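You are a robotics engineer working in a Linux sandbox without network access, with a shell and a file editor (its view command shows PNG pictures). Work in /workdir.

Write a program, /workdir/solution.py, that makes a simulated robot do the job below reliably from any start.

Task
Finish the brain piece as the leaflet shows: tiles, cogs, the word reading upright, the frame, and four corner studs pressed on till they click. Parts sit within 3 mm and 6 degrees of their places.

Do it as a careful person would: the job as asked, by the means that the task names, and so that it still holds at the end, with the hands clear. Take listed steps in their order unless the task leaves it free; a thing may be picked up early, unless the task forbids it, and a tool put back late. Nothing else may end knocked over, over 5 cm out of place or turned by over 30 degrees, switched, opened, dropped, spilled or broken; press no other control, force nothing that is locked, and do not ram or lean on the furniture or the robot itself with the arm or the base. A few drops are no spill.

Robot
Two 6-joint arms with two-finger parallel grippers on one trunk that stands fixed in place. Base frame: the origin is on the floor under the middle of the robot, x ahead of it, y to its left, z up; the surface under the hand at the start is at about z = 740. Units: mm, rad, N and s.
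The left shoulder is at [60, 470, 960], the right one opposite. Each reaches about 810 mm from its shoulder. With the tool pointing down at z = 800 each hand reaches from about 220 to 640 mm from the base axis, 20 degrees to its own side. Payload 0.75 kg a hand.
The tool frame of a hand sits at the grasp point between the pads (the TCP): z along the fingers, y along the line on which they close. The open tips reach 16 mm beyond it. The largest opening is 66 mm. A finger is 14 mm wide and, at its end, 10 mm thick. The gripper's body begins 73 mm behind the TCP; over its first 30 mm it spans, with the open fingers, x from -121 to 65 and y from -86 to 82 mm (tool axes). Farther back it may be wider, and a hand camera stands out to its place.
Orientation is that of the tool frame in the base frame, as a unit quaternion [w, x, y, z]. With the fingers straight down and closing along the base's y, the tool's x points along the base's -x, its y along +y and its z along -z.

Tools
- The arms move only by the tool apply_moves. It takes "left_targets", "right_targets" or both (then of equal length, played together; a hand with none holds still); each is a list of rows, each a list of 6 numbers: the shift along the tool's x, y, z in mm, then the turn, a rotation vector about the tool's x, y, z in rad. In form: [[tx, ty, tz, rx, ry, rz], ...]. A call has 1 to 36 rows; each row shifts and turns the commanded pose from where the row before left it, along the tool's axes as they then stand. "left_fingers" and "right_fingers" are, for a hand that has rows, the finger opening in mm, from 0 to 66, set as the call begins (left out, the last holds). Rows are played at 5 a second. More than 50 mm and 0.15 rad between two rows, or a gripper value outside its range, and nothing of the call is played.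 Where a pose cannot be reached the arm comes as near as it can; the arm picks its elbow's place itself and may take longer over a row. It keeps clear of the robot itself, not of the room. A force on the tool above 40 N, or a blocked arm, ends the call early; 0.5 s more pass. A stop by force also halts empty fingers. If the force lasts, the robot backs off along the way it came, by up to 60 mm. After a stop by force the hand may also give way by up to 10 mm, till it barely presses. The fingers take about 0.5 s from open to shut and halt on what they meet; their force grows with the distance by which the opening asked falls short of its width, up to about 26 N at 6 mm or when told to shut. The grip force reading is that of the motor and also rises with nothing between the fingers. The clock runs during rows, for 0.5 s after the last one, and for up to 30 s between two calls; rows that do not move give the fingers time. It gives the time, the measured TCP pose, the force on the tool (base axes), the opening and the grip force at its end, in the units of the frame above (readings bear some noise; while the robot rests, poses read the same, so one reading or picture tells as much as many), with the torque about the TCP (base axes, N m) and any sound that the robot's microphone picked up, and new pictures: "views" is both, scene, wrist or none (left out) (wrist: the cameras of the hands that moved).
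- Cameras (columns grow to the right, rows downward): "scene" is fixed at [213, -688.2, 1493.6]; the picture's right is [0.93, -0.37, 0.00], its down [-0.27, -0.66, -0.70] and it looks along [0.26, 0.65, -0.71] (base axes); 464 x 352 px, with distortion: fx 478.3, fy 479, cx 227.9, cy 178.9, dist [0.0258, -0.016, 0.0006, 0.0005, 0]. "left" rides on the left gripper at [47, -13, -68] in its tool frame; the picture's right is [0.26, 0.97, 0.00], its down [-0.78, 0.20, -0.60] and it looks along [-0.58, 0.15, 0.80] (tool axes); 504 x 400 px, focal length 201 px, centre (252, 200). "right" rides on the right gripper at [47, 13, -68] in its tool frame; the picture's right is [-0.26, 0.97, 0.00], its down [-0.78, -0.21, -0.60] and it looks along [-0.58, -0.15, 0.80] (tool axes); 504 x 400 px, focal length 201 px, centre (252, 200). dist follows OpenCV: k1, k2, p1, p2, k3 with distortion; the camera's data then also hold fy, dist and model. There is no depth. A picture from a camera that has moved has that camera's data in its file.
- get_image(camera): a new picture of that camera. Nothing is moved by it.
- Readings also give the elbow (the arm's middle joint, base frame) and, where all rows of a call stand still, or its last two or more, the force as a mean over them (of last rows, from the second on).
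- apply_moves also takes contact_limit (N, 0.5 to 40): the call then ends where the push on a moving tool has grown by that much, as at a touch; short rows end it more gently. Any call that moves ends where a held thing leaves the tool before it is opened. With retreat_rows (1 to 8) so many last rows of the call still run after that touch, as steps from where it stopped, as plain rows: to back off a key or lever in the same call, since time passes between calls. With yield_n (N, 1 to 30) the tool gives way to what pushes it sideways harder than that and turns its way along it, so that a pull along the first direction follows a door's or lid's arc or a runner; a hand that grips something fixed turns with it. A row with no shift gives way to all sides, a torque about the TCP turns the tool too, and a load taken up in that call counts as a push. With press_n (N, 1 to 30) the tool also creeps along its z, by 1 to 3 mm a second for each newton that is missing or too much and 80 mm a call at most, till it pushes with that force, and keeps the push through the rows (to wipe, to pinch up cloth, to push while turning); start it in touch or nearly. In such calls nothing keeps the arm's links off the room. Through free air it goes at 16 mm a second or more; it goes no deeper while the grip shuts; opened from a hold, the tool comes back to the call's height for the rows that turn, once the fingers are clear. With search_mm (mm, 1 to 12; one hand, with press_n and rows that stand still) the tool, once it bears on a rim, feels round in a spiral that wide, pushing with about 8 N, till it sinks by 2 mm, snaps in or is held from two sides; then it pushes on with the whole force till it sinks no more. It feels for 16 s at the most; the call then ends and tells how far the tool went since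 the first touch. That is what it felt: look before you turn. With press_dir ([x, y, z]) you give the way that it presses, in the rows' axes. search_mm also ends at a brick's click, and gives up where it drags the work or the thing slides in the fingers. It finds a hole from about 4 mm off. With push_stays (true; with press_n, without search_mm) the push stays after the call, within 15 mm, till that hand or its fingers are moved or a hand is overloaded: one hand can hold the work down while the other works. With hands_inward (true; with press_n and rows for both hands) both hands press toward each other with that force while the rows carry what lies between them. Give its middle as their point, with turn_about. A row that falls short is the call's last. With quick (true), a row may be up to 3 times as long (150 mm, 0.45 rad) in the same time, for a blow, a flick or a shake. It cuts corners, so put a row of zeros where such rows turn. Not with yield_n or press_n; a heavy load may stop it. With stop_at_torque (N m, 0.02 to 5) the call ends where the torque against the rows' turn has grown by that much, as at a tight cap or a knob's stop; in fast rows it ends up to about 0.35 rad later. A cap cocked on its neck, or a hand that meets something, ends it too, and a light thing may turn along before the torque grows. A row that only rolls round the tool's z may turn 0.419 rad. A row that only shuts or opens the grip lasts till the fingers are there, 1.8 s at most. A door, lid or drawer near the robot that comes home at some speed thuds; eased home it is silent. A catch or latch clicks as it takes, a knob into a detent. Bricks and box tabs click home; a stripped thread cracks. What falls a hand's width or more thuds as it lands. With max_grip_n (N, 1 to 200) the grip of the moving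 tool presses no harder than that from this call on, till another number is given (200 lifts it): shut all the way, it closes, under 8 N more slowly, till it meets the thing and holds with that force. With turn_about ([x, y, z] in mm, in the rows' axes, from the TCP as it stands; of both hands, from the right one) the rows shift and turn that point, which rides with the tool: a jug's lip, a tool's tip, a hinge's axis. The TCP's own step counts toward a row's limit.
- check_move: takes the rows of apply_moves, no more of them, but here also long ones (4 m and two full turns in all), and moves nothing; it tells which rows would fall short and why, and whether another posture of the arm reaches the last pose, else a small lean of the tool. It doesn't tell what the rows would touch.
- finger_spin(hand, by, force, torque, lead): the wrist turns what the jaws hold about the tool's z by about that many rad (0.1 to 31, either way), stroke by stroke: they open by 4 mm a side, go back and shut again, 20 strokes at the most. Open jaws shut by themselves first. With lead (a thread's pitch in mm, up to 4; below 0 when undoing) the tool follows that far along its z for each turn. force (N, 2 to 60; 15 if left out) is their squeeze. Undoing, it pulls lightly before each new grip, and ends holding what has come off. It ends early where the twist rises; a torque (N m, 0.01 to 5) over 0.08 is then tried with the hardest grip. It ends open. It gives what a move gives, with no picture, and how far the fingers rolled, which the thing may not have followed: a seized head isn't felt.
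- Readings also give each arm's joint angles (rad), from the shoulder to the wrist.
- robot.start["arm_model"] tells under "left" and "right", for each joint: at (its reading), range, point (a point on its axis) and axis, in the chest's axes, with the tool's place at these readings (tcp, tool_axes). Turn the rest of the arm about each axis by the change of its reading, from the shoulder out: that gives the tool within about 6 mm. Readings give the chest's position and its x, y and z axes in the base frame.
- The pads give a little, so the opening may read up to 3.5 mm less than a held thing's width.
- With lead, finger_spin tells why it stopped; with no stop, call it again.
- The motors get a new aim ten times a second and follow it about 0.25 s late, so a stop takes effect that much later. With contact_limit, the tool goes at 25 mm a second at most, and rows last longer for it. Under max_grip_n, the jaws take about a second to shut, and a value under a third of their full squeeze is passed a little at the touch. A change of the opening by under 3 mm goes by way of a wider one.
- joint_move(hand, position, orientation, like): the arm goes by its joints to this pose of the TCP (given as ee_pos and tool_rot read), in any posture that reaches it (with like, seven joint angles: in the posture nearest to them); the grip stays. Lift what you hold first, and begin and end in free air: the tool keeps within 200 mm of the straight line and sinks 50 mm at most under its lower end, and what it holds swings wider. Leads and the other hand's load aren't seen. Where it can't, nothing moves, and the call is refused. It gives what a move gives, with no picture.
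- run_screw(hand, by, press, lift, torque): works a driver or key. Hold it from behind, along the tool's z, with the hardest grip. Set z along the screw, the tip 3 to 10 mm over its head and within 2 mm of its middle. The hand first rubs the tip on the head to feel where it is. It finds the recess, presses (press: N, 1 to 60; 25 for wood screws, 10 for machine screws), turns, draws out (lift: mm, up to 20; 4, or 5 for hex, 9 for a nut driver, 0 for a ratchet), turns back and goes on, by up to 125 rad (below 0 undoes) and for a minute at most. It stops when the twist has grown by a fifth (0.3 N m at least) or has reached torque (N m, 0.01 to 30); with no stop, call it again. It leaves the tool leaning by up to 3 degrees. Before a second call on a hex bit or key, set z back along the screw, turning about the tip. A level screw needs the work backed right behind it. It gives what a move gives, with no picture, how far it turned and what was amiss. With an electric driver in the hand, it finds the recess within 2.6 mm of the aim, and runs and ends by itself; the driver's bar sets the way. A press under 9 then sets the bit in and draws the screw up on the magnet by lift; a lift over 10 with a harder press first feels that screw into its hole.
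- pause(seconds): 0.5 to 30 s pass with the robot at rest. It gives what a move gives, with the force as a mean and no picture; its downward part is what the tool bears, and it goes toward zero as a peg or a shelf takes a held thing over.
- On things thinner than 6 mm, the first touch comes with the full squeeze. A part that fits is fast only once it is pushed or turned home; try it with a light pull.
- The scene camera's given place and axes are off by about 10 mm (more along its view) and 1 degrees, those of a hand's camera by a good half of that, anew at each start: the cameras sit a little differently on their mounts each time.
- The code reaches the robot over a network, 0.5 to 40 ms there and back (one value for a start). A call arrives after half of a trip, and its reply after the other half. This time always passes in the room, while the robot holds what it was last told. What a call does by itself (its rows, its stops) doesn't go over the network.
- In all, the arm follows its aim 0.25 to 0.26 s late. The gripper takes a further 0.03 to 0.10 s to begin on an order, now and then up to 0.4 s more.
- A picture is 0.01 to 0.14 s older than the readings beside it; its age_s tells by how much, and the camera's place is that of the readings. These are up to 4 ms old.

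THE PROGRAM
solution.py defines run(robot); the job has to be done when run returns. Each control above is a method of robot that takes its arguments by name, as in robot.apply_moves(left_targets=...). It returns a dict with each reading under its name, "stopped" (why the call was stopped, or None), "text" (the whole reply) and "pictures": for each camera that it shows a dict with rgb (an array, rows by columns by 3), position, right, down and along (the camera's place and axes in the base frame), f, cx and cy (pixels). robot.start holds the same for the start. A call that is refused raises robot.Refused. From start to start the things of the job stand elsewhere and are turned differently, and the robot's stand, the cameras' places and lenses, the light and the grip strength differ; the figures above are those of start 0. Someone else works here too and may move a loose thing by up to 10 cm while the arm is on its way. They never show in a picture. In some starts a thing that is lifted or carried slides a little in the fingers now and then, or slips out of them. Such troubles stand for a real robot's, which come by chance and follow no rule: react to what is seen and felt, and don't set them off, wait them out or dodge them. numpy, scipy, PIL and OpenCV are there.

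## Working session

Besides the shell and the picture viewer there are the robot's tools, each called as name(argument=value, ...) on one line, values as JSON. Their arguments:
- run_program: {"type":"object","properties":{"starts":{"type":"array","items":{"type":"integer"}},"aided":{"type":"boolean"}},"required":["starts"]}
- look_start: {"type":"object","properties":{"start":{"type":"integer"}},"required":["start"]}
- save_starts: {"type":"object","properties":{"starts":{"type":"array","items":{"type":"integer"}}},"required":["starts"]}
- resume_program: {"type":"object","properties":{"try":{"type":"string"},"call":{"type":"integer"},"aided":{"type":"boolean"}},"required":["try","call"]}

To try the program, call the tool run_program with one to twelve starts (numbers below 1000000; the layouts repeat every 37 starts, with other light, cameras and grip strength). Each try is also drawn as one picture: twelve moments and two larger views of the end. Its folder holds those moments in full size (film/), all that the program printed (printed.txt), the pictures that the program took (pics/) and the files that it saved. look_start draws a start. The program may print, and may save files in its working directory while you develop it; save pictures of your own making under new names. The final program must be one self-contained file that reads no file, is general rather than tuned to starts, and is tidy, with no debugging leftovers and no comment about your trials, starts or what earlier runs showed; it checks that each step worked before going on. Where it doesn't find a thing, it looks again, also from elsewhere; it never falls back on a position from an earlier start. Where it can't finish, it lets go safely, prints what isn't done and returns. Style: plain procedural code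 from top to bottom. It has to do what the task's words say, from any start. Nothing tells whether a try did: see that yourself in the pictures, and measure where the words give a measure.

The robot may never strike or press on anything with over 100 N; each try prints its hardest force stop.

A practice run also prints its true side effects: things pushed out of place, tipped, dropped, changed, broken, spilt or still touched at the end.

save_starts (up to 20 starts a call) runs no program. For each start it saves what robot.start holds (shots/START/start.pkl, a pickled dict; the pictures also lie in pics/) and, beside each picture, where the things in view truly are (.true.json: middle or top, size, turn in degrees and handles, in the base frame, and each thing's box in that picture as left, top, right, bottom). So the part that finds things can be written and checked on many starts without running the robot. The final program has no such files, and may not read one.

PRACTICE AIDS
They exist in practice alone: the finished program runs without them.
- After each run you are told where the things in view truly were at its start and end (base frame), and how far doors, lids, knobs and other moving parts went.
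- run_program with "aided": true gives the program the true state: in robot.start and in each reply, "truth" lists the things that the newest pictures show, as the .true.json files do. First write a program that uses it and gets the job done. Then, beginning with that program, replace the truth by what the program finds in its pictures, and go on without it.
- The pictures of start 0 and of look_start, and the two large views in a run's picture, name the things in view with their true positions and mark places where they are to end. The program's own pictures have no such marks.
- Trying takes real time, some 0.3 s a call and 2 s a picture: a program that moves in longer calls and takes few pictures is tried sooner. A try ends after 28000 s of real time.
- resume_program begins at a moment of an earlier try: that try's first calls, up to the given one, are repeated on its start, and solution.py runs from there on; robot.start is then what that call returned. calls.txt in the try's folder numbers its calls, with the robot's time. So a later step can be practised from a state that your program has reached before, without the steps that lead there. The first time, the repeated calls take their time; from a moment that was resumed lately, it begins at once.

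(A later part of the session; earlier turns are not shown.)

```bash
cd /workdir && cat dev/p1.py; head -c 1500 dev/p1a.txt; cat dev/cover.py | head -30
```

```text
import sys,pickle,time; sys.path.insert(0,'dev'); from core import *
np.set_printoptions(suppress=True,linewidth=200,precision=1)
T=pickle.load(open('dev/truth0.pkl','rb'))
NAME={'red flower tile':'red tile','teal flower tile':'teal tile','small cog':'small cog','large cog':'large cog','word block':'word','teal frame bar':'teal bar','red frame bar':'red bar','corner stud':'stud'}
K=part_kinds(); PS=panel_shape()
def mk(S):
    p=[t for t in T[S] if 'panel' in t['name']][0]; b=[t for t in T[S] if 'board' in t['name']][0]
    SL=float(__import__('os').environ.get('SL',0)); p=dict(p,centre=np.add(p['centre'],[SL,0,0]))
    job={'kinds':K,'panel shape':PS,'panel':level(*p['centre'][:2],756,p['yaw']*DEG),'placed':[],'loose':[],'setbacks':0,'chance':np.random.default_rng(0)}
    B=level(*b['centre'][:2],740,(b['yaw']+90)*DEG); job['board']=B,shape([], [box_corners((-160, -390, -5), (160, 390, 6))])
    stand = [[x, y, z] for y in (-212.0, 212.0) for x, z in ((-5, 0), (-5, 6), (128, 268), (200, 268), (200, 0))]
    job['leaflet']=B@shift(176,0,0),shape([],[np.array(stand)])
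    for t in T[S]:
        if t['name'] in NAME:
            k=K[NAME[t['name']]]; c=np.array(t['centre'],float); R=rot_z(t['yaw']*DEG)
            if t['tilt']>60: R=R@rot_x(t['tilt']*DEG)
            elif t['tilt']>2: c[2]=746+k['size'][2]/2
            else: c[2]=t['foot_top_z'][0]+k['size'][2]/2
            job['loose'].append({'kind':k,'pose':pose(R,c)@shift(0,0,-k['size'][2]/2)})
    return job
for S in map(int,sys.argv[1:]) if __name__=='__main__' else []:
    job=mk(S); line=[]; t0=time.time()
    for name,g in STEPS:
        goal=job['panel']@g
        th=min((t for t in job['loose'] if t['kind']['name']==name),key=lambda t:np.linalg.norm(t['pose'][:2,3]-goal[:2,3])); s=''
        for n in range(6):
            pl=plan_move(job,th,g)
            if not pl: s+='FAIL%s'%th['pose'][:2,3]; break
            tool=th['pose']@pl['grasp']; s+='%s%d'%(pl['hand'][0],round(np.degrees(np.arctan2(-tool[2,0],-tool[2,2]))))+'R'*pl['rough']+('T%d'%round(tilt_of(pl['place'])/DEG))*bool(tilt_of(pl['place'])>0.01)+('!%d'%max(wrist_reach(pl['hand'],tool),wrist_reach(pl['hand'],pl['put'])))*bool(max(wrist_reach(pl['hand'],tool),wrist_reach(pl['hand'],pl['put']))>585)+'g'*(pl['gap']<3)
            th['pose']=pl['put']@inverse(pl['grasp'])
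            if pl['final']: break
            r=resting_frame(th); f=th['pose']@r; th['pose']=level(*f[:2,3],ground_at(job,*f[:2,3])+(abs(r[:3,:3]).T@th['kind']['size'])[2]/2,yaw_of(f))@inverse(r); s+='>(%d,%d)'%tuple(f[:2,3])
        job['loose']=[t for t in job['loose'] if t is not th]; th['pose']=goal; job['placed'].append(th); line.append(s)
    print(S,' '.join(line),'%.0fs'%(time.time()-t0),flush=True)
0 r15g>(494,-408)r-30>(482,-408)r0 r25 r15 l10 r15 l5 l0>(302,0)r0 r0 r15 l0 l20 r0 r10 9s
2 r15 l-20 r35 l0 r45>(386,-120)r10 l0 l15 r0 r40!587 l0 l10 r5 r20 7s
4 r5 l-30 l25 l0 r5 l-5 l0>(434,216)l30 r0 r30 l0 l10 r0 r15 9s
6 r15 l0>(302,72)r10 r15 l10 r35>(482,-336)r0 l5 l10>(302,-144)r0 r0 r15 l5 l20 r0 r10 17s
8 r5 l10 l0 l0 l0 l0 l5 r0 r15R!587>(410,-192)r20 l0 l20 r0 l25 11s
10 l10 l5 r0 r25 l20 l0>(278,144)r10 l0 r0 r5 r0 r0 l15 l0 8s
12 r0 l25 r30 l0 r0 l0 l0>(302,216)r30 r0 r10 l0 l5 r0 r5 8s
14 r25 l-10 l35 l0 l20 l0 l5 r10 r25>(302,96)l5 l0 l25 r5 r30 7s
16 r15 l15 r20 l5 l50>(518,408)l0 l10 l0 r0>(350,-192)l30 r0 l20 r15 l0 r0 10s
18 r10 l5 r20 l0 r20 l15R>(422,216)l10 l0 r0>(302,-192)l25 r0 l15 r15 r20 r0 11s
20 r0 l25 l30 l0 l5 l0 l0>(302,216)r30 r0 r10 l0 r20!590>(302,-144)l25 l15 r10 10s
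22 r15 l15 r40 l0 l0 l10 l0 r35!587>(278,216)l0 r0 l0 l30 l0 r0 7s
24 r40 l0 r50 l0 r45>(374,-72)l20 l10R!586>(470,336)l10!586 l0 r0>(350,-120)l10 r25 l5 r30 l5 l5 11s
26 r0 r5 r15 l10 r30 l5 l5>(302,-120)r0 r0 r15 l0 l20 r0 r10 7s
28 l10 l20 r35 l15 l15!590 l0 l10!595 r0 r40!587 l40>(362,192)l-20>(374,192)l0 r10>(302,0)l10 r10 l35 11s
30 r20 l15 r0 l20 r25 l0 l-30 r5 r0 r0 l45>(302,120)l-25>(302,120)l0 r20 l25 9s
32 r5 l0>(302,48)r5 r15 l10 l30 l5 l0>(302,0)r0 r0 r15 l10 l40 r0 r10 7s
34 r0 l0>(302,24)r5 r15 l10 l35 l5 l0>(302,-48)r0 r0 r15 l0 l20 r0 r20 8s
36 r0 l25 l0 l0 l20 l0 l30!586 r0 r10 l0 l25 r0 r-25 5s
import sys,pickle; sys.path.insert(0,'dev'); from core import *
T=pickle.load(open('dev/truth0.pkl','rb'))
S=[(310,330,950,10,-8),(330,170,950,-35,-5),(400,30,940,-75,8),(470,60,950,-5,22),(520,230,960,-25,14),(480,380,950,25,8)]
job={h:dict(errors=np.zeros(24)) for h in HANDS}
V=[]
for h in HANDS:
    for x,y,z,hd,ln in S:
        t=pose(tool_rot(hd*SIDE[h]*DEG,ln*DEG),(x,y*SIDE[h],z)); q=backward(h,t)
        if h=='left': print(round(wrist_reach(h,t)),np.round(q/DEG))
        V.append(dict(hand=h,joints=q,width=66,rgb=np.zeros((400,504,3)),f=201,centre=np.array([251.5,199.5])))
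x,y=np.meshgrid(np.arange(260,800,20),np.arange(560,-561,-20),indexing='ij'); P=np.c_[x.ravel(),y.ravel(),np.full(x.size,750)]
N=np.zeros(len(P),int); NP=[]
for v in V:
    s=sight_of(job,v); p=carry(inverse(s[1]),P); ok=in_picture(v,p,12)&~hidden(np.zeros(3),p,s[2],3)&(np.linalg.norm(p,axis=1)<420); N+=ok
    pp=(abs(P[:,0]-430)<150)&(abs(P[:,1]+20)<200); NP.append(round(ok[pp].mean(),2))
print(NP)
for r,xx in zip(N.reshape(x.shape)[::-1],x[::-1,0]): print(xx,''.join('%x'%n for n in r))
for n in ['flower','cog','word','stud','bar']:
    c=np.array([t['centre'] for s in T for t in T[s] if n in t['name']]); print(n,c.min(0),c.max(0))
```

```bash
cd /workdir && sed -i 's/for name,g in STEPS:/for name,g in STEPS[:int(__import__("os").environ.get("NS",13))]:/' dev/p1.py && sed 's/from core import/from core_old import/' dev/p1.py > /tmp/p1_old.py && export OMP_NUM_THREADS=1 OPENBLAS_NUM_THREADS=1 NS=4; (python3 dev/p1.py $(seq 0 36) > /tmp/new.txt & python3 /tmp/p1_old.py $(seq 0 36) > /tmp/old.txt; wait); paste -d'|' <(cut -c1-70 /tmp/old.txt) <(cut -c1-70 /tmp/new.txt) | column -t -s'|'
```

```text
bash: column: command not found
```

```bash
cd /workdir && paste -d'|' /tmp/old.txt /tmp/new.txt | awk -F'|' '{printf "%-60s | %s\n",$1,$2}'
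```

```text
0 r15g>(494,-408)r-30>(482,-408)r0 r25 r10 l5 9s             | 0 r15g>(494,-408)r-30>(482,-408)r0 r25 r10 l5 9s
1 r0 r5 r20 l5 1s                                            | 1 r0 r5 r20 l5 1s
2 r15 l-20 r35 l0 1s                                         | 2 r15 l-20 r35 l0 1s
3 r15 l15 r20 l20 1s                                         | 3 r15 l15 r20 l20 2s
4 r5 l-25 l25 l0 1s                                          | 4 r5 l-25 l25 l0 3s
5 r0 l30>(302,-120)r5 l10 l5 1s                              | 5 r0 l30>(302,-120)r5 l10 l5 3s
6 r15 l0>(302,72)r10 r15 l5 2s                               | 6 r15 l0>(302,72)r10 r15 l5 2s
7 r-15 r10 r0 l45 2s                                         | 7 r-15 r10 r0 l50 1s
8 r5 l10 l0 l0 1s                                            | 8 r5 l10 l0 l0 1s
9 r5 l-30!587 r20 l5 1s                                      | 9 r5 l-30!587 r20 l5 1s
10 l10 l5 r0 r25 1s                                          | 10 l10 l5 r0 r25 1s
11 r10 l20 r40 l0 1s                                         | 11 r10 l20 r40 l0 1s
12 r0 l25 r30 l0 1s                                          | 12 r0 l25 r30 l0 1s
13 r35 r35 r20 l5 1s                                         | 13 r35 r35 r20 l5 1s
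14 r25 l-10 l35 l0 1s                                        | 14 r25 l-10 l35 l0 1s
15 r10 r25!586 r-30 l5 1s                                    | 15 r10 r25!586 r-30 l5 1s
16 r10 l15 r20 l0 1s                                         | 16 r10 l15 r20 l0 1s
17 r0 l-20 l0 l0 1s                                          | 17 r0 l-20 l0 l0 1s
18 r10 l5 r20 l0 1s                                          | 18 r10 l5 r20 l0 1s
19 r5 r30 r20 l15 1s                                         | 19 r5 r30 r20 l15 1s
20 r0 l20 l30 l0 1s                                          | 20 r0 l20 l30 l0 1s
21 r15 l-20 r35 l0 1s                                        | 21 r15 l-20 r35 l0 1s
22 r15 l15 r40 l0 1s                                         | 22 r15 l15 r40 l0 1s
23 r0 r-30!588 r0 l10 1s                                     | 23 r0 r-30!588 r0 l10 1s
24 r40 l0 r45 l0 1s                                          | 24 r40 l0 r50 l0 1s
25 r0 r5 r40 l5 1s                                           | 25 r0 r5 r45 l5 1s
26 r0 r5 r10 l5 1s                                           | 26 r0 r5 r10 l5 1s
27 r0 l40R>(398,192)l0>(302,0)r0 r5 l20 2s                   | 27 r0 l40R>(398,192)l0>(302,0)r0 r5 l15 2s
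28 l10 l20 r35 l15 1s                                        | 28 l10 l20 r35 l15 1s
29 r15 l5 r0 l20 1s                                          | 29 r15 l5 r0 l20 1s
30 r20 l15 r0 l20 1s                                         | 30 r20 l15 r0 l20 1s
31 r0 l-30!587 r0 l40 1s                                     | 31 r0 l-30!587 r0 l45 1s
32 r5 l0>(302,48)r5 r15 l5 1s                                | 32 r5 l0>(302,48)r5 r15 l5 1s
33 l10 l20 r15 l0 1s                                         | 33 l10 l20 r15 l0 1s
34 r0 l0>(302,24)r5 r15 l5 2s                                | 34 r0 l0>(302,24)r5 r15 l5 1s
35 r0 l0>(350,0)r0 r45 l40 1s                                | 35 r0 l0>(350,0)r0 r45 l40 1s
36 r0 l20 l0 l0 1s                                           | 36 r0 l20 l0 l0 1s
```

run_program(starts=[1038,1043,1047,1050,1051,1058,1060,1061,1067,1071,1097,1098])

```text
start 1038: the program ran to its end; ended at 843 s after 561 calls; force stops 0; side effects: none; picture: runs/040_start1038/film.png
truly, at the start (base frame, mm): mounted brain panel middle [452.0, 50.0, 764.0], turned -90.0 degrees; teal flower tile middle [450.0, 225.0, 754.0], turned -161.0 degrees; red flower tile middle [299.0, -137.0, 748.0], turned -42.0 degrees; large cog middle [536.0, 275.0, 750.0], turned 44.0 degrees; small cog middle [362.0, -200.0, 750.0], turned -76.0 degrees; word block middle [613.0, 14.0, 753.0], turned 31.0 degrees; teal frame bar middle [303.0, 201.0, 749.0], turned -87.0 degrees; red frame bar middle [544.0, -182.0, 755.0], turned -90.0 degrees; teal frame bar middle [489.0, 398.0, 755.0], turned 0.0 degrees; red frame bar middle [663.0, -271.0, 754.0], turned -116.0 degrees; corner stud middle [438.0, 284.0, 754.0], turned 49.0 degrees; corner stud middle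 [621.0, 340.0, 754.0], turned -6.0 degrees; corner stud middle [450.0, -177.0, 754.0], turned -19.0 degrees; corner stud middle [504.0, -119.0, 754.0], turned 127.0 degrees; gray project board middle [492.0, 50.0, 743.0], turned -90.0 degrees
truly, at the end (base frame, mm): mounted brain panel middle [457.0, 50.0, 764.0], turned -89.0 degrees; teal flower tile middle [500.0, 13.0, 761.0], turned 1.0 degrees; red flower tile middle [434.0, 9.0, 761.0], turned 1.0 degrees; large cog middle [410.0, 96.0, 765.0], turned 39.0 degrees; small cog middle [452.0, 105.0, 765.0], turned 70.0 degrees; word block middle [400.0, 28.0, 758.0], turned -89.0 degrees; teal frame bar middle [455.0, 138.0, 765.0], turned -179.0 degrees; red frame bar middle [368.0, 48.0, 765.0], turned -89.0 degrees; teal frame bar middle [458.0, -38.0, 765.0], turned 1.0 degrees; red frame bar middle [545.0, 51.0, 765.0], turned -89.0 degrees; corner stud middle [368.0, 137.0, 782.0], turned 35.0 degrees; corner stud middle [544.0, 139.0, 782.0], turned -20.0 degrees; corner stud middle [546.0, -37.0, 782.0], turned -5.0 degrees; corner stud middle [370.0, -39.0, 782.0], turned 144.0 degrees; gray project board middle [492.0, 50.0, 743.0], turned -90.0 degrees

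start 1043: the program ran to its end; ended at 1017 s after 653 calls; force stops 0; side effects: none; picture: runs/040_start1043/film.png
truly, at the start (base frame, mm): mounted brain panel middle [459.0, -57.0, 764.0], turned 77.0 degrees; teal flower tile middle [302.0, 80.0, 748.0], turned 58.0 degrees; red flower tile middle [297.0, -257.0, 748.0], turned 113.0 degrees; large cog middle [574.0, 109.0, 750.0], turned 153.0 degrees; small cog middle [345.0, -309.0, 750.0], turned 103.0 degrees; word block middle [608.0, -82.0, 753.0], turned 81.0 degrees; teal frame bar middle [401.0, 360.0, 749.0], turned 1.0 degrees; red frame bar middle [557.0, -295.0, 755.0], turned -90.0 degrees; teal frame bar middle [414.0, 252.0, 755.0], turned -14.0 degrees; red frame bar middle [615.0, -295.0, 755.0], turned -90.0 degrees; corner stud middle [381.0, 90.0, 754.0], turned 29.0 degrees; corner stud middle [612.0, -21.0, 754.0], turned 66.0 degrees; corner stud middle [417.0, -306.0, 754.0], turned 88.0 degrees; corner stud middle [373.0, -228.0, 754.0], turned -124.0 degrees; gray project board middle [492.0, -50.0, 743.0], turned -90.0 degrees
truly, at the end (base frame, mm): mounted brain panel middle [461.0, -62.0, 764.0], turned 76.0 degrees; teal flower tile middle [428.0, -15.0, 761.0], turned 76.0 degrees; red flower tile middle [492.0, -28.0, 761.0], turned -14.0 degrees; large cog middle [495.0, -118.0, 765.0], turned 102.0 degrees; small cog middle [451.0, -116.0, 765.0], turned 117.0 degrees; word block middle [522.0, -54.0, 758.0], turned 77.0 degrees; teal frame bar middle [481.0, 24.0, 765.0], turned -14.0 degrees; red frame bar middle [546.0, -83.0, 765.0], turned -103.0 degrees; teal frame bar middle [440.0, -148.0, 765.0], turned 166.0 degrees; red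 frame bar middle [375.0, -41.0, 765.0], turned -104.0 degrees; corner stud middle [396.0, 44.0, 782.0], turned 30.0 degrees; corner stud middle [354.0, -127.0, 782.0], turned 104.0 degrees; corner stud middle [526.0, -168.0, 782.0], turned -138.0 degrees; gray project board middle [492.0, -50.0, 743.0], turned -90.0 degrees
The right arm was stopped: stopped in row 13 (right hand): the held thing left the tool; the commanded pose is now the measured one

start 1047: the program ran to its end; ended at 804 s after 529 calls; force stops 5, the hardest at 40 N; side effects: none; picture: runs/040_start1047/film.png
truly, at the start (base frame, mm): mounted brain panel middle [452.0, 50.0, 764.0], turned -90.0 degrees; teal flower tile middle [415.0, 219.0, 754.0], turned 71.0 degrees; red flower tile middle [405.0, -251.0, 754.0], turned 166.0 degrees; large cog middle [313.0, 262.0, 748.0], turned -107.0 degrees; small cog middle [724.0, -254.0, 744.0], turned 50.0 degrees; word block middle [599.0, 110.0, 753.0], turned 33.0 degrees; teal frame bar middle [386.0, 354.0, 755.0], turned -14.0 degrees; red frame bar middle [557.0, -195.0, 755.0], turned -90.0 degrees; teal frame bar middle [536.0, 236.0, 755.0], turned 25.0 degrees; red frame bar middle [615.0, -195.0, 755.0], turned -90.0 degrees; corner stud middle [462.0, 438.0, 754.0], turned -111.0 degrees; corner stud middle [420.0, 487.0, 748.0], turned 99.0 degrees; corner stud middle [319.0, 0.0, 748.0], turned -52.0 degrees; corner stud middle [345.0, -94.0, 754.0], turned -45.0 degrees; gray project board middle [492.0, 50.0, 743.0], turned -90.0 degrees
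truly, at the end (base frame, mm): mounted brain panel middle [457.0, 53.0, 764.0], turned -90.0 degrees; teal flower tile middle [500.0, 16.0, 761.0], turned 0.0 degrees; red flower tile middle [434.0, 13.0, 761.0], turned 180.0 degrees; large cog middle [410.0, 100.0, 765.0], turned -141.0 degrees; small cog middle [453.0, 108.0, 765.0], turned 70.0 degrees; word block middle [399.0, 32.0, 758.0], turned -90.0 degrees; teal frame bar middle [457.0, -35.0, 765.0], turned 0.0 degrees; red frame bar middle [368.0, 53.0, 765.0], turned -90.0 degrees; teal frame bar middle [457.0, 142.0, 765.0], turned -180.0 degrees; red frame bar middle [545.0, 54.0, 765.0], turned -90.0 degrees; corner stud middle [369.0, -34.0, 782.0], turned -172.0 degrees; corner stud middle [545.0, -35.0, 782.0], turned -77.0 degrees; corner stud middle [369.0, 142.0, 782.0], turned -99.0 degrees; corner stud middle [545.0, 141.0, 782.0], turned -15.0 degrees; gray project board middle [492.0, 50.0, 743.0], turned -90.0 degrees
The left arm was stopped: stopped in row 6 (left hand): the force on the tool passed its limit at 40 N (the readings are from after the stop); the commanded pose is now the measured one
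The left arm was stopped: stopped in row 3 (left hand): the force on the tool passed its limit at 40 N (the readings are from after the stop); the commanded pose is now the measured one
The left arm was stopped: stopped in row 7 (left hand): the force on the tool passed its limit at 40 N (the readings are from after the stop); the commanded pose is now the measured one
The left arm was stopped: stopped in row 3 (left hand): the force on the tool passed its limit at 40 N (the readings are from after the stop); the commanded pose is now the measured one
The left arm was stopped: stopped in row 5 (left hand): the force on the tool passed its limit at 40 N (the readings are from after the stop); the commanded pose is now the measured one

start 1050: the program ran to its end; ended at 933 s after 564 calls; force stops 0; side effects: none; picture: runs/040_start1050/film.png
truly, at the start (base frame, mm): mounted brain panel middle [452.0, 100.0, 764.0], turned -90.0 degrees; teal flower tile middle [319.0, 357.0, 748.0], turned -11.0 degrees; red flower tile middle [506.0, -136.0, 754.0], turned 179.0 degrees; large cog middle [561.0, 271.0, 750.0], turned 78.0 degrees; small cog middle [321.0, -175.0, 748.0], turned -43.0 degrees; word block middle [611.0, 145.0, 753.0], turned 175.0 degrees; teal frame bar middle [472.0, 395.0, 755.0], turned 0.0 degrees; red frame bar middle [557.0, -145.0, 755.0], turned -90.0 degrees; teal frame bar middle [505.0, 461.0, 755.0], turned -4.0 degrees; red frame bar middle [615.0, -145.0, 755.0], turned -90.0 degrees; corner stud middle [312.0, 212.0, 748.0], turned -80.0 degrees; corner stud middle [581.0, 76.0, 754.0], turned 111.0 degrees; corner stud middle [431.0, -187.0, 754.0], turned 27.0 degrees; corner stud middle [381.0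, -80.0, 754.0], turned 43.0 degrees; gray project board middle [492.0, 100.0, 743.0], turned -90.0 degrees
truly, at the end (base frame, mm): mounted brain panel middle [456.0, 99.0, 764.0], turned -90.0 degrees; teal flower tile middle [498.0, 61.0, 761.0], turned 180.0 degrees; red flower tile middle [432.0, 58.0, 761.0], turned -90.0 degrees; large cog middle [409.0, 146.0, 765.0], turned 64.0 degrees; word block middle [398.0, 77.0, 758.0], turned -89.0 degrees; teal frame bar middle [456.0, 187.0, 765.0], turned 180.0 degrees; red frame bar middle [367.0, 99.0, 765.0], turned -90.0 degrees; teal frame bar middle [455.0, 10.0, 765.0], turned 0.0 degrees; red frame bar middle [543.0, 99.0, 765.0], turned -90.0 degrees; corner stud middle [368.0, 187.0, 782.0], turned -100.0 degrees; corner stud middle [544.0, 186.0, 782.0], turned 80.0 degrees; corner stud middle [543.0, 10.0, 782.0], turned 147.0 degrees; corner stud middle [367.0, 11.0, 782.0], turned 42.0 degrees; gray project board middle [492.0, 100.0, 743.0], turned -90.0 degrees

start 1051: the program ran to its end; ended at 1029 s after 640 calls; force stops 0; side effects: none; picture: runs/040_start1051/film.png
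truly, at the start (base frame, mm): mounted brain panel middle [502.0, 0.0, 764.0], turned -90.0 degrees; teal flower tile middle [343.0, 2.0, 748.0], turned 100.0 degrees; red flower tile middle [548.0, -190.0, 754.0], turned -91.0 degrees; large cog middle [569.0, 216.0, 750.0], turned 171.0 degrees; small cog middle [377.0, -256.0, 749.0], turned 113.0 degrees; word block middle [722.0, -323.0, 751.0], turned 26.0 degrees; teal frame bar middle [470.0, 288.0, 755.0], turned -172.0 degrees; red frame bar middle [607.0, -245.0, 755.0], turned -90.0 degrees; teal frame bar middle [524.0, 444.0, 752.0], turned 149.0 degrees; red frame bar middle [665.0, -245.0, 755.0], turned -90.0 degrees; corner stud middle [644.0, 97.0, 754.0], turned 76.0 degrees; corner stud middle [628.0, -83.0, 754.0], turned -119.0 degrees; corner stud middle [440.0, -260.0, 754.0], turned -52.0 degrees; corner stud middle [383.0, -142.0, 754.0], turned 146.0 degrees; gray project board middle [542.0, 0.0, 743.0], turned -90.0 degrees
truly, at the end (base frame, mm): mounted brain panel middle [506.0, 1.0, 764.0], turned -90.0 degrees; teal flower tile middle [550.0, -37.0, 761.0], turned 1.0 degrees; red flower tile middle [484.0, -40.0, 761.0], turned 1.0 degrees; large cog middle [459.0, 47.0, 765.0], turned 167.0 degrees; small cog middle [502.0, 55.0, 765.0], turned -10.0 degrees; word block middle [449.0, -22.0, 758.0], turned -89.0 degrees; teal frame bar middle [505.0, 89.0, 765.0], turned 1.0 degrees; red frame bar middle [418.0, 0.0, 765.0], turned -89.0 degrees; teal frame bar middle [507.0, -87.0, 765.0], turned 1.0 degrees; red frame bar middle [595.0, 2.0, 765.0], turned -90.0 degrees; corner stud middle [418.0, 88.0, 782.0], turned -43.0 degrees; corner stud middle [419.0, -88.0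, 782.0], turned 153.0 degrees; corner stud middle [595.0, -87.0, 782.0], turned 147.0 degrees; corner stud middle [594.0, 89.0, 782.0], turned 177.0 degrees; gray project board middle [542.0, 0.0, 743.0], turned -90.0 degrees

start 1058: the program ran to its end; ended at 852 s after 569 calls; force stops 0; side effects: none; picture: runs/040_start1058/film.png
truly, at the start (base frame, mm): mounted brain panel middle [402.0, 47.0, 764.0], turned -179.0 degrees; teal flower tile middle [591.0, 168.0, 754.0], turned -42.0 degrees; red flower tile middle [375.0, -174.0, 754.0], turned 170.0 degrees; large cog middle [389.0, 410.0, 750.0], turned 158.0 degrees; small cog middle [701.0, -217.0, 744.0], turned -29.0 degrees; word block middle [434.0, 208.0, 753.0], turned -175.0 degrees; teal frame bar middle [508.0, 325.0, 755.0], turned -3.0 degrees; red frame bar middle [494.0, -288.0, 755.0], turned 99.0 degrees; teal frame bar middle [432.0, 260.0, 755.0], turned -175.0 degrees; red frame bar middle [588.0, -74.0, 755.0], turned 94.0 degrees; corner stud middle [538.0, 177.0, 754.0], turned 148.0 degrees; corner stud middle [508.0, 418.0, 754.0], turned -30.0 degrees; corner stud middle [328.0, -277.0, 754.0], turned 174.0 degrees; corner stud middle [567.0, 57.0, 754.0], turned 43.0 degrees; gray project board middle [471.0, 31.0, 743.0], turned -89.0 degrees
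truly, at the end (base frame, mm): mounted brain panel middle [407.0, 41.0, 764.0], turned -179.0 degrees; teal flower tile middle [371.0, -3.0, 761.0], turned -88.0 degrees; red flower tile middle [366.0, 63.0, 761.0], turned -179.0 degrees; large cog middle [453.0, 89.0, 765.0], turned 130.0 degrees; small cog middle [462.0, 46.0, 765.0], turned 23.0 degrees; word block middle [384.0, 98.0, 758.0], turned -178.0 degrees; teal frame bar middle [319.0, 39.0, 765.0], turned -89.0 degrees; red frame bar middle [409.0, -48.0, 765.0], turned 1.0 degrees; teal frame bar middle [495.0, 43.0, 765.0], turned -89.0 degrees; red frame bar middle [405.0, 129.0, 765.0], turned 1.0 degrees; corner stud middle [493.0, 131.0, 782.0], turned 104.0 degrees; corner stud middle [317.0, 127.0, 782.0], turned -163.0 degrees; corner stud middle [321.0, -49.0, 782.0], turned -165.0 degrees; corner stud middle [497.0, -45.0, 782.0], turned 44.0 degrees; gray project board middle [471.0, 31.0, 743.0], turned -89.0 degrees

start 1060: the program ran to its end; ended at 1189 s after 781 calls; force stops 0; side effects: none; picture: runs/040_start1060/film.png
truly, at the start (base frame, mm): mounted brain panel middle [463.0, 90.0, 764.0], turned -179.0 degrees; teal flower tile middle [513.0, 326.0, 754.0], turned -167.0 degrees; red flower tile middle [303.0, -242.0, 748.0], turned -106.0 degrees; large cog middle [481.0, 250.0, 750.0], turned 149.0 degrees; small cog middle [505.0, -225.0, 750.0], turned 103.0 degrees; word block middle [608.0, -36.0, 753.0], turned 157.0 degrees; teal frame bar middle [624.0, 146.0, 755.0], turned -96.0 degrees; red frame bar middle [557.0, -195.0, 755.0], turned -90.0 degrees; teal frame bar middle [386.0, 383.0, 755.0], turned -84.0 degrees; red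 frame bar middle [698.0, -210.0, 753.0], turned -7.0 degrees; corner stud middle [603.0, 463.0, 748.0], turned 173.0 degrees; corner stud middle [480.0, 447.0, 751.0], turned 123.0 degrees; corner stud middle [300.0, -62.0, 748.0], turned 128.0 degrees; corner stud middle [311.0, 18.0, 748.0], turned -92.0 degrees; gray project board middle [492.0, 50.0, 743.0], turned -90.0 degrees
truly, at the end (base frame, mm): mounted brain panel middle [476.0, 95.0, 764.0], turned -178.0 degrees; teal flower tile middle [440.0, 50.0, 761.0], turned 92.0 degrees; red flower tile middle [434.0, 116.0, 761.0], turned 92.0 degrees; large cog middle [521.0, 143.0, 765.0], turned 130.0 degrees; small cog middle [530.0, 100.0, 765.0], turned 61.0 degrees; word block middle [451.0, 151.0, 758.0], turned -178.0 degrees; teal frame bar middle [564.0, 98.0, 765.0], turned 92.0 degrees; red frame bar middle [472.0, 183.0, 765.0], turned 2.0 degrees; teal frame bar middle [387.0, 92.0, 765.0], turned -88.0 degrees; red frame bar middle [478.0, 6.0, 765.0], turned 2.0 degrees; corner stud middle [391.0, 4.0, 782.0], turned 159.0 degrees; corner stud middle [561.0, 186.0, 782.0], turned 169.0 degrees; corner stud middle [385.0, 179.0, 782.0], turned 148.0 degrees; corner stud middle [567.0, 10.0, 782.0], turned -92.0 degrees; gray project board middle [492.0, 50.0, 743.0], turned -90.0 degrees

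start 1061: the program ran to its end; ended at 854 s after 562 calls; force stops 1, the hardest at 40 N; side effects: none; picture: runs/040_start1061/film.png
truly, at the start (base frame, mm): mounted brain panel middle [452.0, -50.0, 764.0], turned -90.0 degrees; teal flower tile middle [300.0, 12.0, 748.0], turned -85.0 degrees; red flower tile middle [434.0, -218.0, 754.0], turned -7.0 degrees; large cog middle [435.0, 91.0, 750.0], turned -92.0 degrees; small cog middle [735.0, -311.0, 744.0], turned -90.0 degrees; word block middle [418.0, -321.0, 753.0], turned 22.0 degrees; teal frame bar middle [521.0, 186.0, 755.0], turned -3.0 degrees; red frame bar middle [529.0, -376.0, 755.0], turned -100.0 degrees; teal frame bar middle [563.0, 262.0, 755.0], turned -3.0 degrees; red frame bar middle [615.0, -295.0, 755.0], turned -90.0 degrees; corner stud middle [614.0, 397.0, 748.0], turned -123.0 degrees; corner stud middle [631.0, 75.0, 754.0], turned 17.0 degrees; corner stud middle [631.0, -168.0, 754.0], turned 72.0 degrees; corner stud middle [593.0, -150.0, 754.0], turned -101.0 degrees; gray project board middle [492.0, -50.0, 743.0], turned -90.0 degrees
truly, at the end (base frame, mm): mounted brain panel middle [454.0, -49.0, 764.0], turned -90.0 degrees; teal flower tile middle [497.0, -86.0, 761.0], turned -180.0 degrees; red flower tile middle [431.0, -90.0, 761.0], turned 90.0 degrees; large cog middle [407.0, -3.0, 765.0], turned -65.0 degrees; small cog middle [450.0, 6.0, 765.0], turned -130.0 degrees; word block middle [397.0, -71.0, 758.0], turned -89.0 degrees; teal frame bar middle [454.0, 39.0, 765.0], turned -180.0 degrees; red frame bar middle [542.0, -49.0, 765.0], turned -90.0 degrees; teal frame bar middle [454.0, -137.0, 765.0],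 turned -180.0 degrees; red frame bar middle [366.0, -49.0, 765.0], turned -90.0 degrees; corner stud middle [543.0, -137.0, 782.0], turned 148.0 degrees; corner stud middle [366.0, 39.0, 782.0], turned 104.0 degrees; corner stud middle [367.0, -137.0, 782.0], turned 88.0 degrees; corner stud middle [542.0, 39.0, 782.0], turned -70.0 degrees; gray project board middle [492.0, -50.0, 743.0], turned -90.0 degrees
The right arm was stopped: stopped in row 1 (right hand): the force on the tool passed its limit at 40 N (the readings are from after the stop); the commanded pose is now the measured one

start 1067: the program ran to its end; ended at 896 s after 584 calls; force stops 0; side effects: none; picture: runs/040_start1067/film.png
truly, at the start (base frame, mm): mounted brain panel middle [391.0, -138.0, 764.0], turned -1.0 degrees; teal flower tile middle [516.0, 293.0, 748.0], turned 110.0 degrees; red flower tile middle [340.0, -323.0, 754.0], turned 154.0 degrees; large cog middle [398.0, 313.0, 744.0], turned 85.0 degrees; small cog middle [386.0, -332.0, 750.0], turned 53.0 degrees; word block middle [434.0, 31.0, 753.0], turned -144.0 degrees; teal frame bar middle [472.0, 145.0, 755.0], turned 0.0 degrees; red frame bar middle [478.0, -491.0, 755.0], turned -43.0 degrees; teal frame bar middle [472.0, 200.0, 755.0], turned 0.0 degrees; red frame bar middle [615.0, -395.0, 755.0], turned -90.0 degrees; corner stud middle [302.0, 36.0, 748.0], turned 142.0 degrees; corner stud middle [301.0, 141.0, 748.0], turned -80.0 degrees; corner stud middle [552.0, -121.0, 754.0], turned 29.0 degrees; corner stud middle [574.0, -243.0, 754.0], turned -178.0 degrees; gray project board middle [492.0, -150.0, 743.0], turned -90.0 degrees; brain piece leaflet middle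 [766.0, -156.0, 873.0], turned -90.0 degrees
truly, at the end (base frame, mm): mounted brain panel middle [394.0, -141.0, 764.0], turned -2.0 degrees; teal flower tile middle [433.0, -100.0, 761.0], turned -91.0 degrees; red flower tile middle [434.0, -166.0, 761.0], turned 88.0 degrees; large cog middle [346.0, -187.0, 765.0], turned -106.0 degrees; small cog middle [339.0, -144.0, 765.0], turned 77.0 degrees; word block middle [415.0, -200.0, 758.0], turned -2.0 degrees; teal frame bar middle [306.0, -139.0, 765.0], turned -92.0 degrees; red frame bar middle [397.0, -54.0, 765.0], turned -2.0 degrees; teal frame bar middle [482.0, -144.0, 765.0], turned -92.0 degrees; red frame bar middle [392.0, -230.0, 765.0], turned 178.0 degrees; corner stud middle [304.0, -227.0, 782.0], turned 126.0 degrees; corner stud middle [309.0, -51.0, 782.0], turned -96.0 degrees; corner stud middle [485.0, -56.0, 782.0], turned 43.0 degrees; corner stud middle [480.0, -232.0, 782.0], turned -164.0 degrees; gray project board middle [492.0, -150.0, 743.0], turned -90.0 degrees; brain piece leaflet middle [766.0, -156.0, 873.0], turned -90.0 degrees

start 1071: the program ran to its end; ended at 896 s after 579 calls; force stops 0; side effects: none; picture: runs/040_start1071/film.png
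truly, at the start (base frame, mm): mounted brain panel middle [444.0, -133.0, 764.0], turned 175.0 degrees; teal flower tile middle [379.0, 232.0, 754.0], turned -118.0 degrees; red flower tile middle [370.0, -406.0, 754.0], turned 95.0 degrees; large cog middle [452.0, 297.0, 749.0], turned 85.0 degrees; small cog middle [607.0, 5.0, 750.0], turned -155.0 degrees; word block middle [446.0, -290.0, 753.0], turned 161.0 degrees; teal frame bar middle [540.0, 176.0, 755.0], turned 16.0 degrees; red frame bar middle [537.0, -421.0, 755.0], turned 108.0 degrees; teal frame bar middle [302.0, 4.0, 749.0], turned -92.0 degrees; red frame bar middle [615.0, -345.0, 755.0], turned -90.0 degrees; corner stud middle [407.0, 168.0, 754.0], turned -173.0 degrees; corner stud middle [344.0, 118.0, 754.0], turned 22.0 degrees; corner stud middle [602.0, -222.0, 754.0], turned -1.0 degrees; corner stud middle [421.0, -429.0, 754.0], turned -42.0 degrees; gray project board middle [492.0, -100.0, 743.0], turned -90.0 degrees
truly, at the end (base frame, mm): mounted brain panel middle [449.0, -130.0, 764.0], turned 176.0 degrees; teal flower tile middle [409.0, -171.0, 761.0], turned 176.0 degrees; red flower tile middle [410.0, -105.0, 761.0], turned 176.0 degrees; large cog middle [499.0, -87.0, 765.0], turned -56.0 degrees; small cog middle [504.0, -130.0, 765.0], turned 136.0 degrees; word block middle [431.0, -71.0, 758.0], turned 177.0 degrees; teal frame bar middle [361.0, -124.0, 765.0], turned -94.0 degrees; red frame bar middle [443.0, -219.0, 765.0], turned 176.0 degrees; teal frame bar middle [537.0, -137.0, 765.0], turned -94.0 degrees; red frame bar middle [456.0, -42.0, 765.0], turned 176.0 degrees; corner stud middle [355.0, -212.0, 782.0], turned 33.0 degrees; corner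 stud middle [367.0, -37.0, 782.0], turned 18.0 degrees; corner stud middle [543.0, -49.0, 782.0], turned 13.0 degrees; corner stud middle [531.0, -224.0, 782.0], turned 29.0 degrees; gray project board middle [492.0, -100.0, 743.0], turned -90.0 degrees

start 1097: the program ran to its end; ended at 1246 s after 822 calls; force stops 1, the hardest at 40 N; side effects: none; picture: runs/040_start1097/film.png
truly, at the start (base frame, mm): mounted brain panel middle [463.0, 90.0, 764.0], turned -179.0 degrees; teal flower tile middle [513.0, 326.0, 754.0], turned -167.0 degrees; red flower tile middle [303.0, -242.0, 748.0], turned -106.0 degrees; large cog middle [481.0, 250.0, 750.0], turned 149.0 degrees; small cog middle [505.0, -225.0, 750.0], turned 103.0 degrees; word block middle [608.0, -36.0, 753.0], turned 158.0 degrees; teal frame bar middle [624.0, 146.0, 755.0], turned -96.0 degrees; red frame bar middle [557.0, -195.0, 755.0], turned -90.0 degrees; teal frame bar middle [386.0, 383.0, 755.0], turned -84.0 degrees; red frame bar middle [698.0, -210.0, 753.0], turned -7.0 degrees; corner stud middle [603.0, 464.0, 748.0], turned 173.0 degrees; corner stud middle [480.0, 447.0, 751.0], turned 123.0 degrees; corner stud middle [300.0, -62.0, 748.0], turned 128.0 degrees; corner stud middle [311.0, 18.0, 748.0], turned -92.0 degrees; gray project board middle [492.0, 50.0, 743.0], turned -90.0 degrees
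truly, at the end (base frame, mm): mounted brain panel middle [474.0, 84.0, 764.0], turned -179.0 degrees; teal flower tile middle [438.0, 41.0, 761.0], turned 92.0 degrees; red flower tile middle [433.0, 106.0, 761.0], turned 91.0 degrees; large cog middle [520.0, 133.0, 765.0], turned 130.0 degrees; small cog middle [529.0, 90.0, 765.0], turned -139.0 degrees; word block middle [452.0, 141.0, 758.0], turned -179.0 degrees; teal frame bar middle [563.0, 87.0, 765.0], turned 91.0 degrees; red frame bar middle [472.0, 173.0, 765.0], turned 1.0 degrees; teal frame bar middle [386.0, 83.0, 765.0], turned -88.0 degrees; red frame bar middle [477.0, -3.0, 765.0], turned 1.0 degrees; corner stud middle [389.0, -6.0, 782.0], turned 130.0 degrees; corner stud middle [560.0, 175.0, 782.0], turned 1.0 degrees; corner stud middle [384.0, 170.0, 782.0], turned 146.0 degrees; corner stud middle [564.0, -1.0, 782.0], turned -92.0 degrees; gray project board middle [492.0, 50.0, 743.0], turned -90.0 degrees
The left arm was stopped: stopped in row 1 (left hand): the force on the tool passed its limit at 40 N (the readings are from after the stop); the commanded pose is now the measured one

start 1098: the program ran to its end; ended at 873 s after 569 calls; force stops 0; side effects: none; picture: runs/040_start1098/film.png
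truly, at the start (base frame, mm): mounted brain panel middle [452.0, -50.0, 764.0], turned -90.0 degrees; teal flower tile middle [300.0, 12.0, 748.0], turned -85.0 degrees; red flower tile middle [434.0, -218.0, 754.0], turned -7.0 degrees; large cog middle [435.0, 91.0, 750.0], turned -92.0 degrees; small cog middle [735.0, -311.0, 744.0], turned -90.0 degrees; word block middle [418.0, -321.0, 753.0], turned 22.0 degrees; teal frame bar middle [521.0, 186.0, 755.0], turned -3.0 degrees; red frame bar middle [529.0, -376.0, 755.0], turned -100.0 degrees; teal frame bar middle [563.0, 262.0, 755.0], turned -3.0 degrees; red frame bar middle [615.0, -295.0, 755.0], turned -90.0 degrees; corner stud middle [614.0, 397.0, 748.0], turned -123.0 degrees; corner stud middle [631.0, 75.0, 754.0], turned 17.0 degrees; corner stud middle [631.0, -168.0, 754.0], turned 72.0 degrees; corner stud middle [593.0, -150.0, 754.0], turned -101.0 degrees; gray project board middle [492.0, -50.0, 743.0], turned -90.0 degrees
truly, at the end (base frame, mm): mounted brain panel middle [462.0, -52.0, 764.0], turned -89.0 degrees; teal flower tile middle [506.0, -88.0, 761.0], turned -179.0 degrees; red flower tile middle [439.0, -92.0, 761.0], turned 91.0 degrees; large cog middle [414.0, -6.0, 765.0], turned -64.0 degrees; small cog middle [457.0, 4.0, 765.0], turned -129.0 degrees; word block middle [405.0, -75.0, 758.0], turned -89.0 degrees; teal frame bar middle [460.0, 36.0, 765.0], turned -179.0 degrees; red frame bar middle [549.0, -50.0, 765.0], turned -89.0 degrees; teal frame bar middle [463.0, -140.0, 765.0], turned -179.0 degrees; red frame bar middle [374.0, -54.0, 765.0], turned -89.0 degrees; corner stud middle [552.0, -137.0, 782.0], turned 163.0 degrees; corner stud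 middle [372.0, 34.0, 782.0], turned -102.0 degrees; corner stud middle [376.0, -142.0, 782.0], turned 88.0 degrees; corner stud middle [548.0, 38.0, 782.0], turned -38.0 degrees; gray project board middle [492.0, -50.0, 743.0], turned -90.0 degrees
The right arm was stopped: stopped in row 6 (right hand): the held thing left the tool; the commanded pose is now the measured one
```

```bash
cd /workdir && cat dev/sum.sh && dev/sum.sh 040 2>&1 | cut -c1-260; python3 dev/endcheck.py 040 2>&1 | cut -c1-260 | tail -30
```

```text
#!/bin/bash
for d in /workdir/runs/$1_start*; do echo "== ${d##*start}: $(grep END $d/notes.txt | cut -d'[' -f1) | $(grep 'STEP\|STOPPED\|SETBACK\|FALLEN\|NO PLAN\|STALLED\|regripped\|pop\|REFUSED\|OUT OF\|MAKE\|PEEK\|ROLL' $d/notes.txt | sed 's/|[0-9]*|[0-9]* */:/; s/SETBACK /S/; s/STOPPED.*left the tool.*/SLIP/; s/STOPPED.*/STOP/' | cut -c1-24 | awk '/STEP/{s=$2; next} {printf "%s%s; ", (s==t?"":"["s"]"), $0; t=s}' | cut -c1-420)"; done
== 1038: 561|843|1217 END 13  | [4]181:STALLED; 184:S1; 
== 1043: 653|1017|1503 END 13  | [7]334:SLIP; 334:FALLEN [539.17 -91.1; 334:S1; 336:S2; 
== 1047: 529|804|1097 END 13  | [4]186:STOP; 188:STOP; 205:STOP; 206:STOP; [6]278:STOP; 282:STALLED; 289:STALLED; 
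== 1050: 564|932|1284 END 13  | [2]115:STALLED; [4]186:S1; 188:S2; 
== 1051: 640|1029|1399 END 13  | [4]226:MAKE ROOM True; [8]423:S1; [10]550:STALLED; 
== 1058: 569|852|1206 END 13  | 
== 1060: 781|1189|1723 END 13  | [2]138:S1; 173:S2; [4]246:S1; 
== 1061: 562|854|1181 END 13  | [7]354:STOP; 
== 1067: 584|896|1280 END 13  | 
== 1071: 579|896|1274 END 13  | 
== 1097: 822|1246|1804 END 13  | 66:S1; [4]208:S1; [7]510:STOP; [8]625:S1; 
== 1098: 569|873|1230 END 13  | [6]278:SLIP; 278:OUT OF REACH False; 278:FALLEN [303.86   4.2; 278:S1; 
040_start1038 0 {}
040_start1043 0 {}
040_start1047 0 {}
040_start1050 0 {}
040_start1051 0 {}
040_start1058 0 {}
040_start1060 0 {}
040_start1061 0 {}
040_start1067 0 {}
040_start1071 0 {}
040_start1097 0 {}
040_start1098 0 {}
```

```bash
cd /workdir && ls runs/040_start1047; grep -n "STOPPED" runs/040_start1047/*.txt | cut -c1-120
```

```text
calls.txt
film
film.png
job0.pkl
job1.pkl
job10.pkl
job11.pkl
job12.pkl
job2.pkl
job3.pkl
job4.pkl
job5.pkl
job6.pkl
job7.pkl
job8.pkl
job9.pkl
log.pkl
notes.txt
pics
printed.txt
snaps.pkl
solution.py
survey0.pkl
runs/040_start1047/notes.txt:207:186|313|445 STOPPED stopped in row 6 (left hand): the force on the tool passed its limi
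runs/040_start1047/notes.txt:212:188|315|449 STOPPED stopped in row 3 (left hand): the force on the tool passed its limi
runs/040_start1047/notes.txt:235:205|336|478 STOPPED stopped in row 7 (left hand): the force on the tool passed its limi
runs/040_start1047/notes.txt:237:206|338|480 STOPPED stopped in row 3 (left hand): the force on the tool passed its limi
runs/040_start1047/notes.txt:328:278|436|602 STOPPED stopped in row 5 (left hand): the force on the tool passed its limi
```

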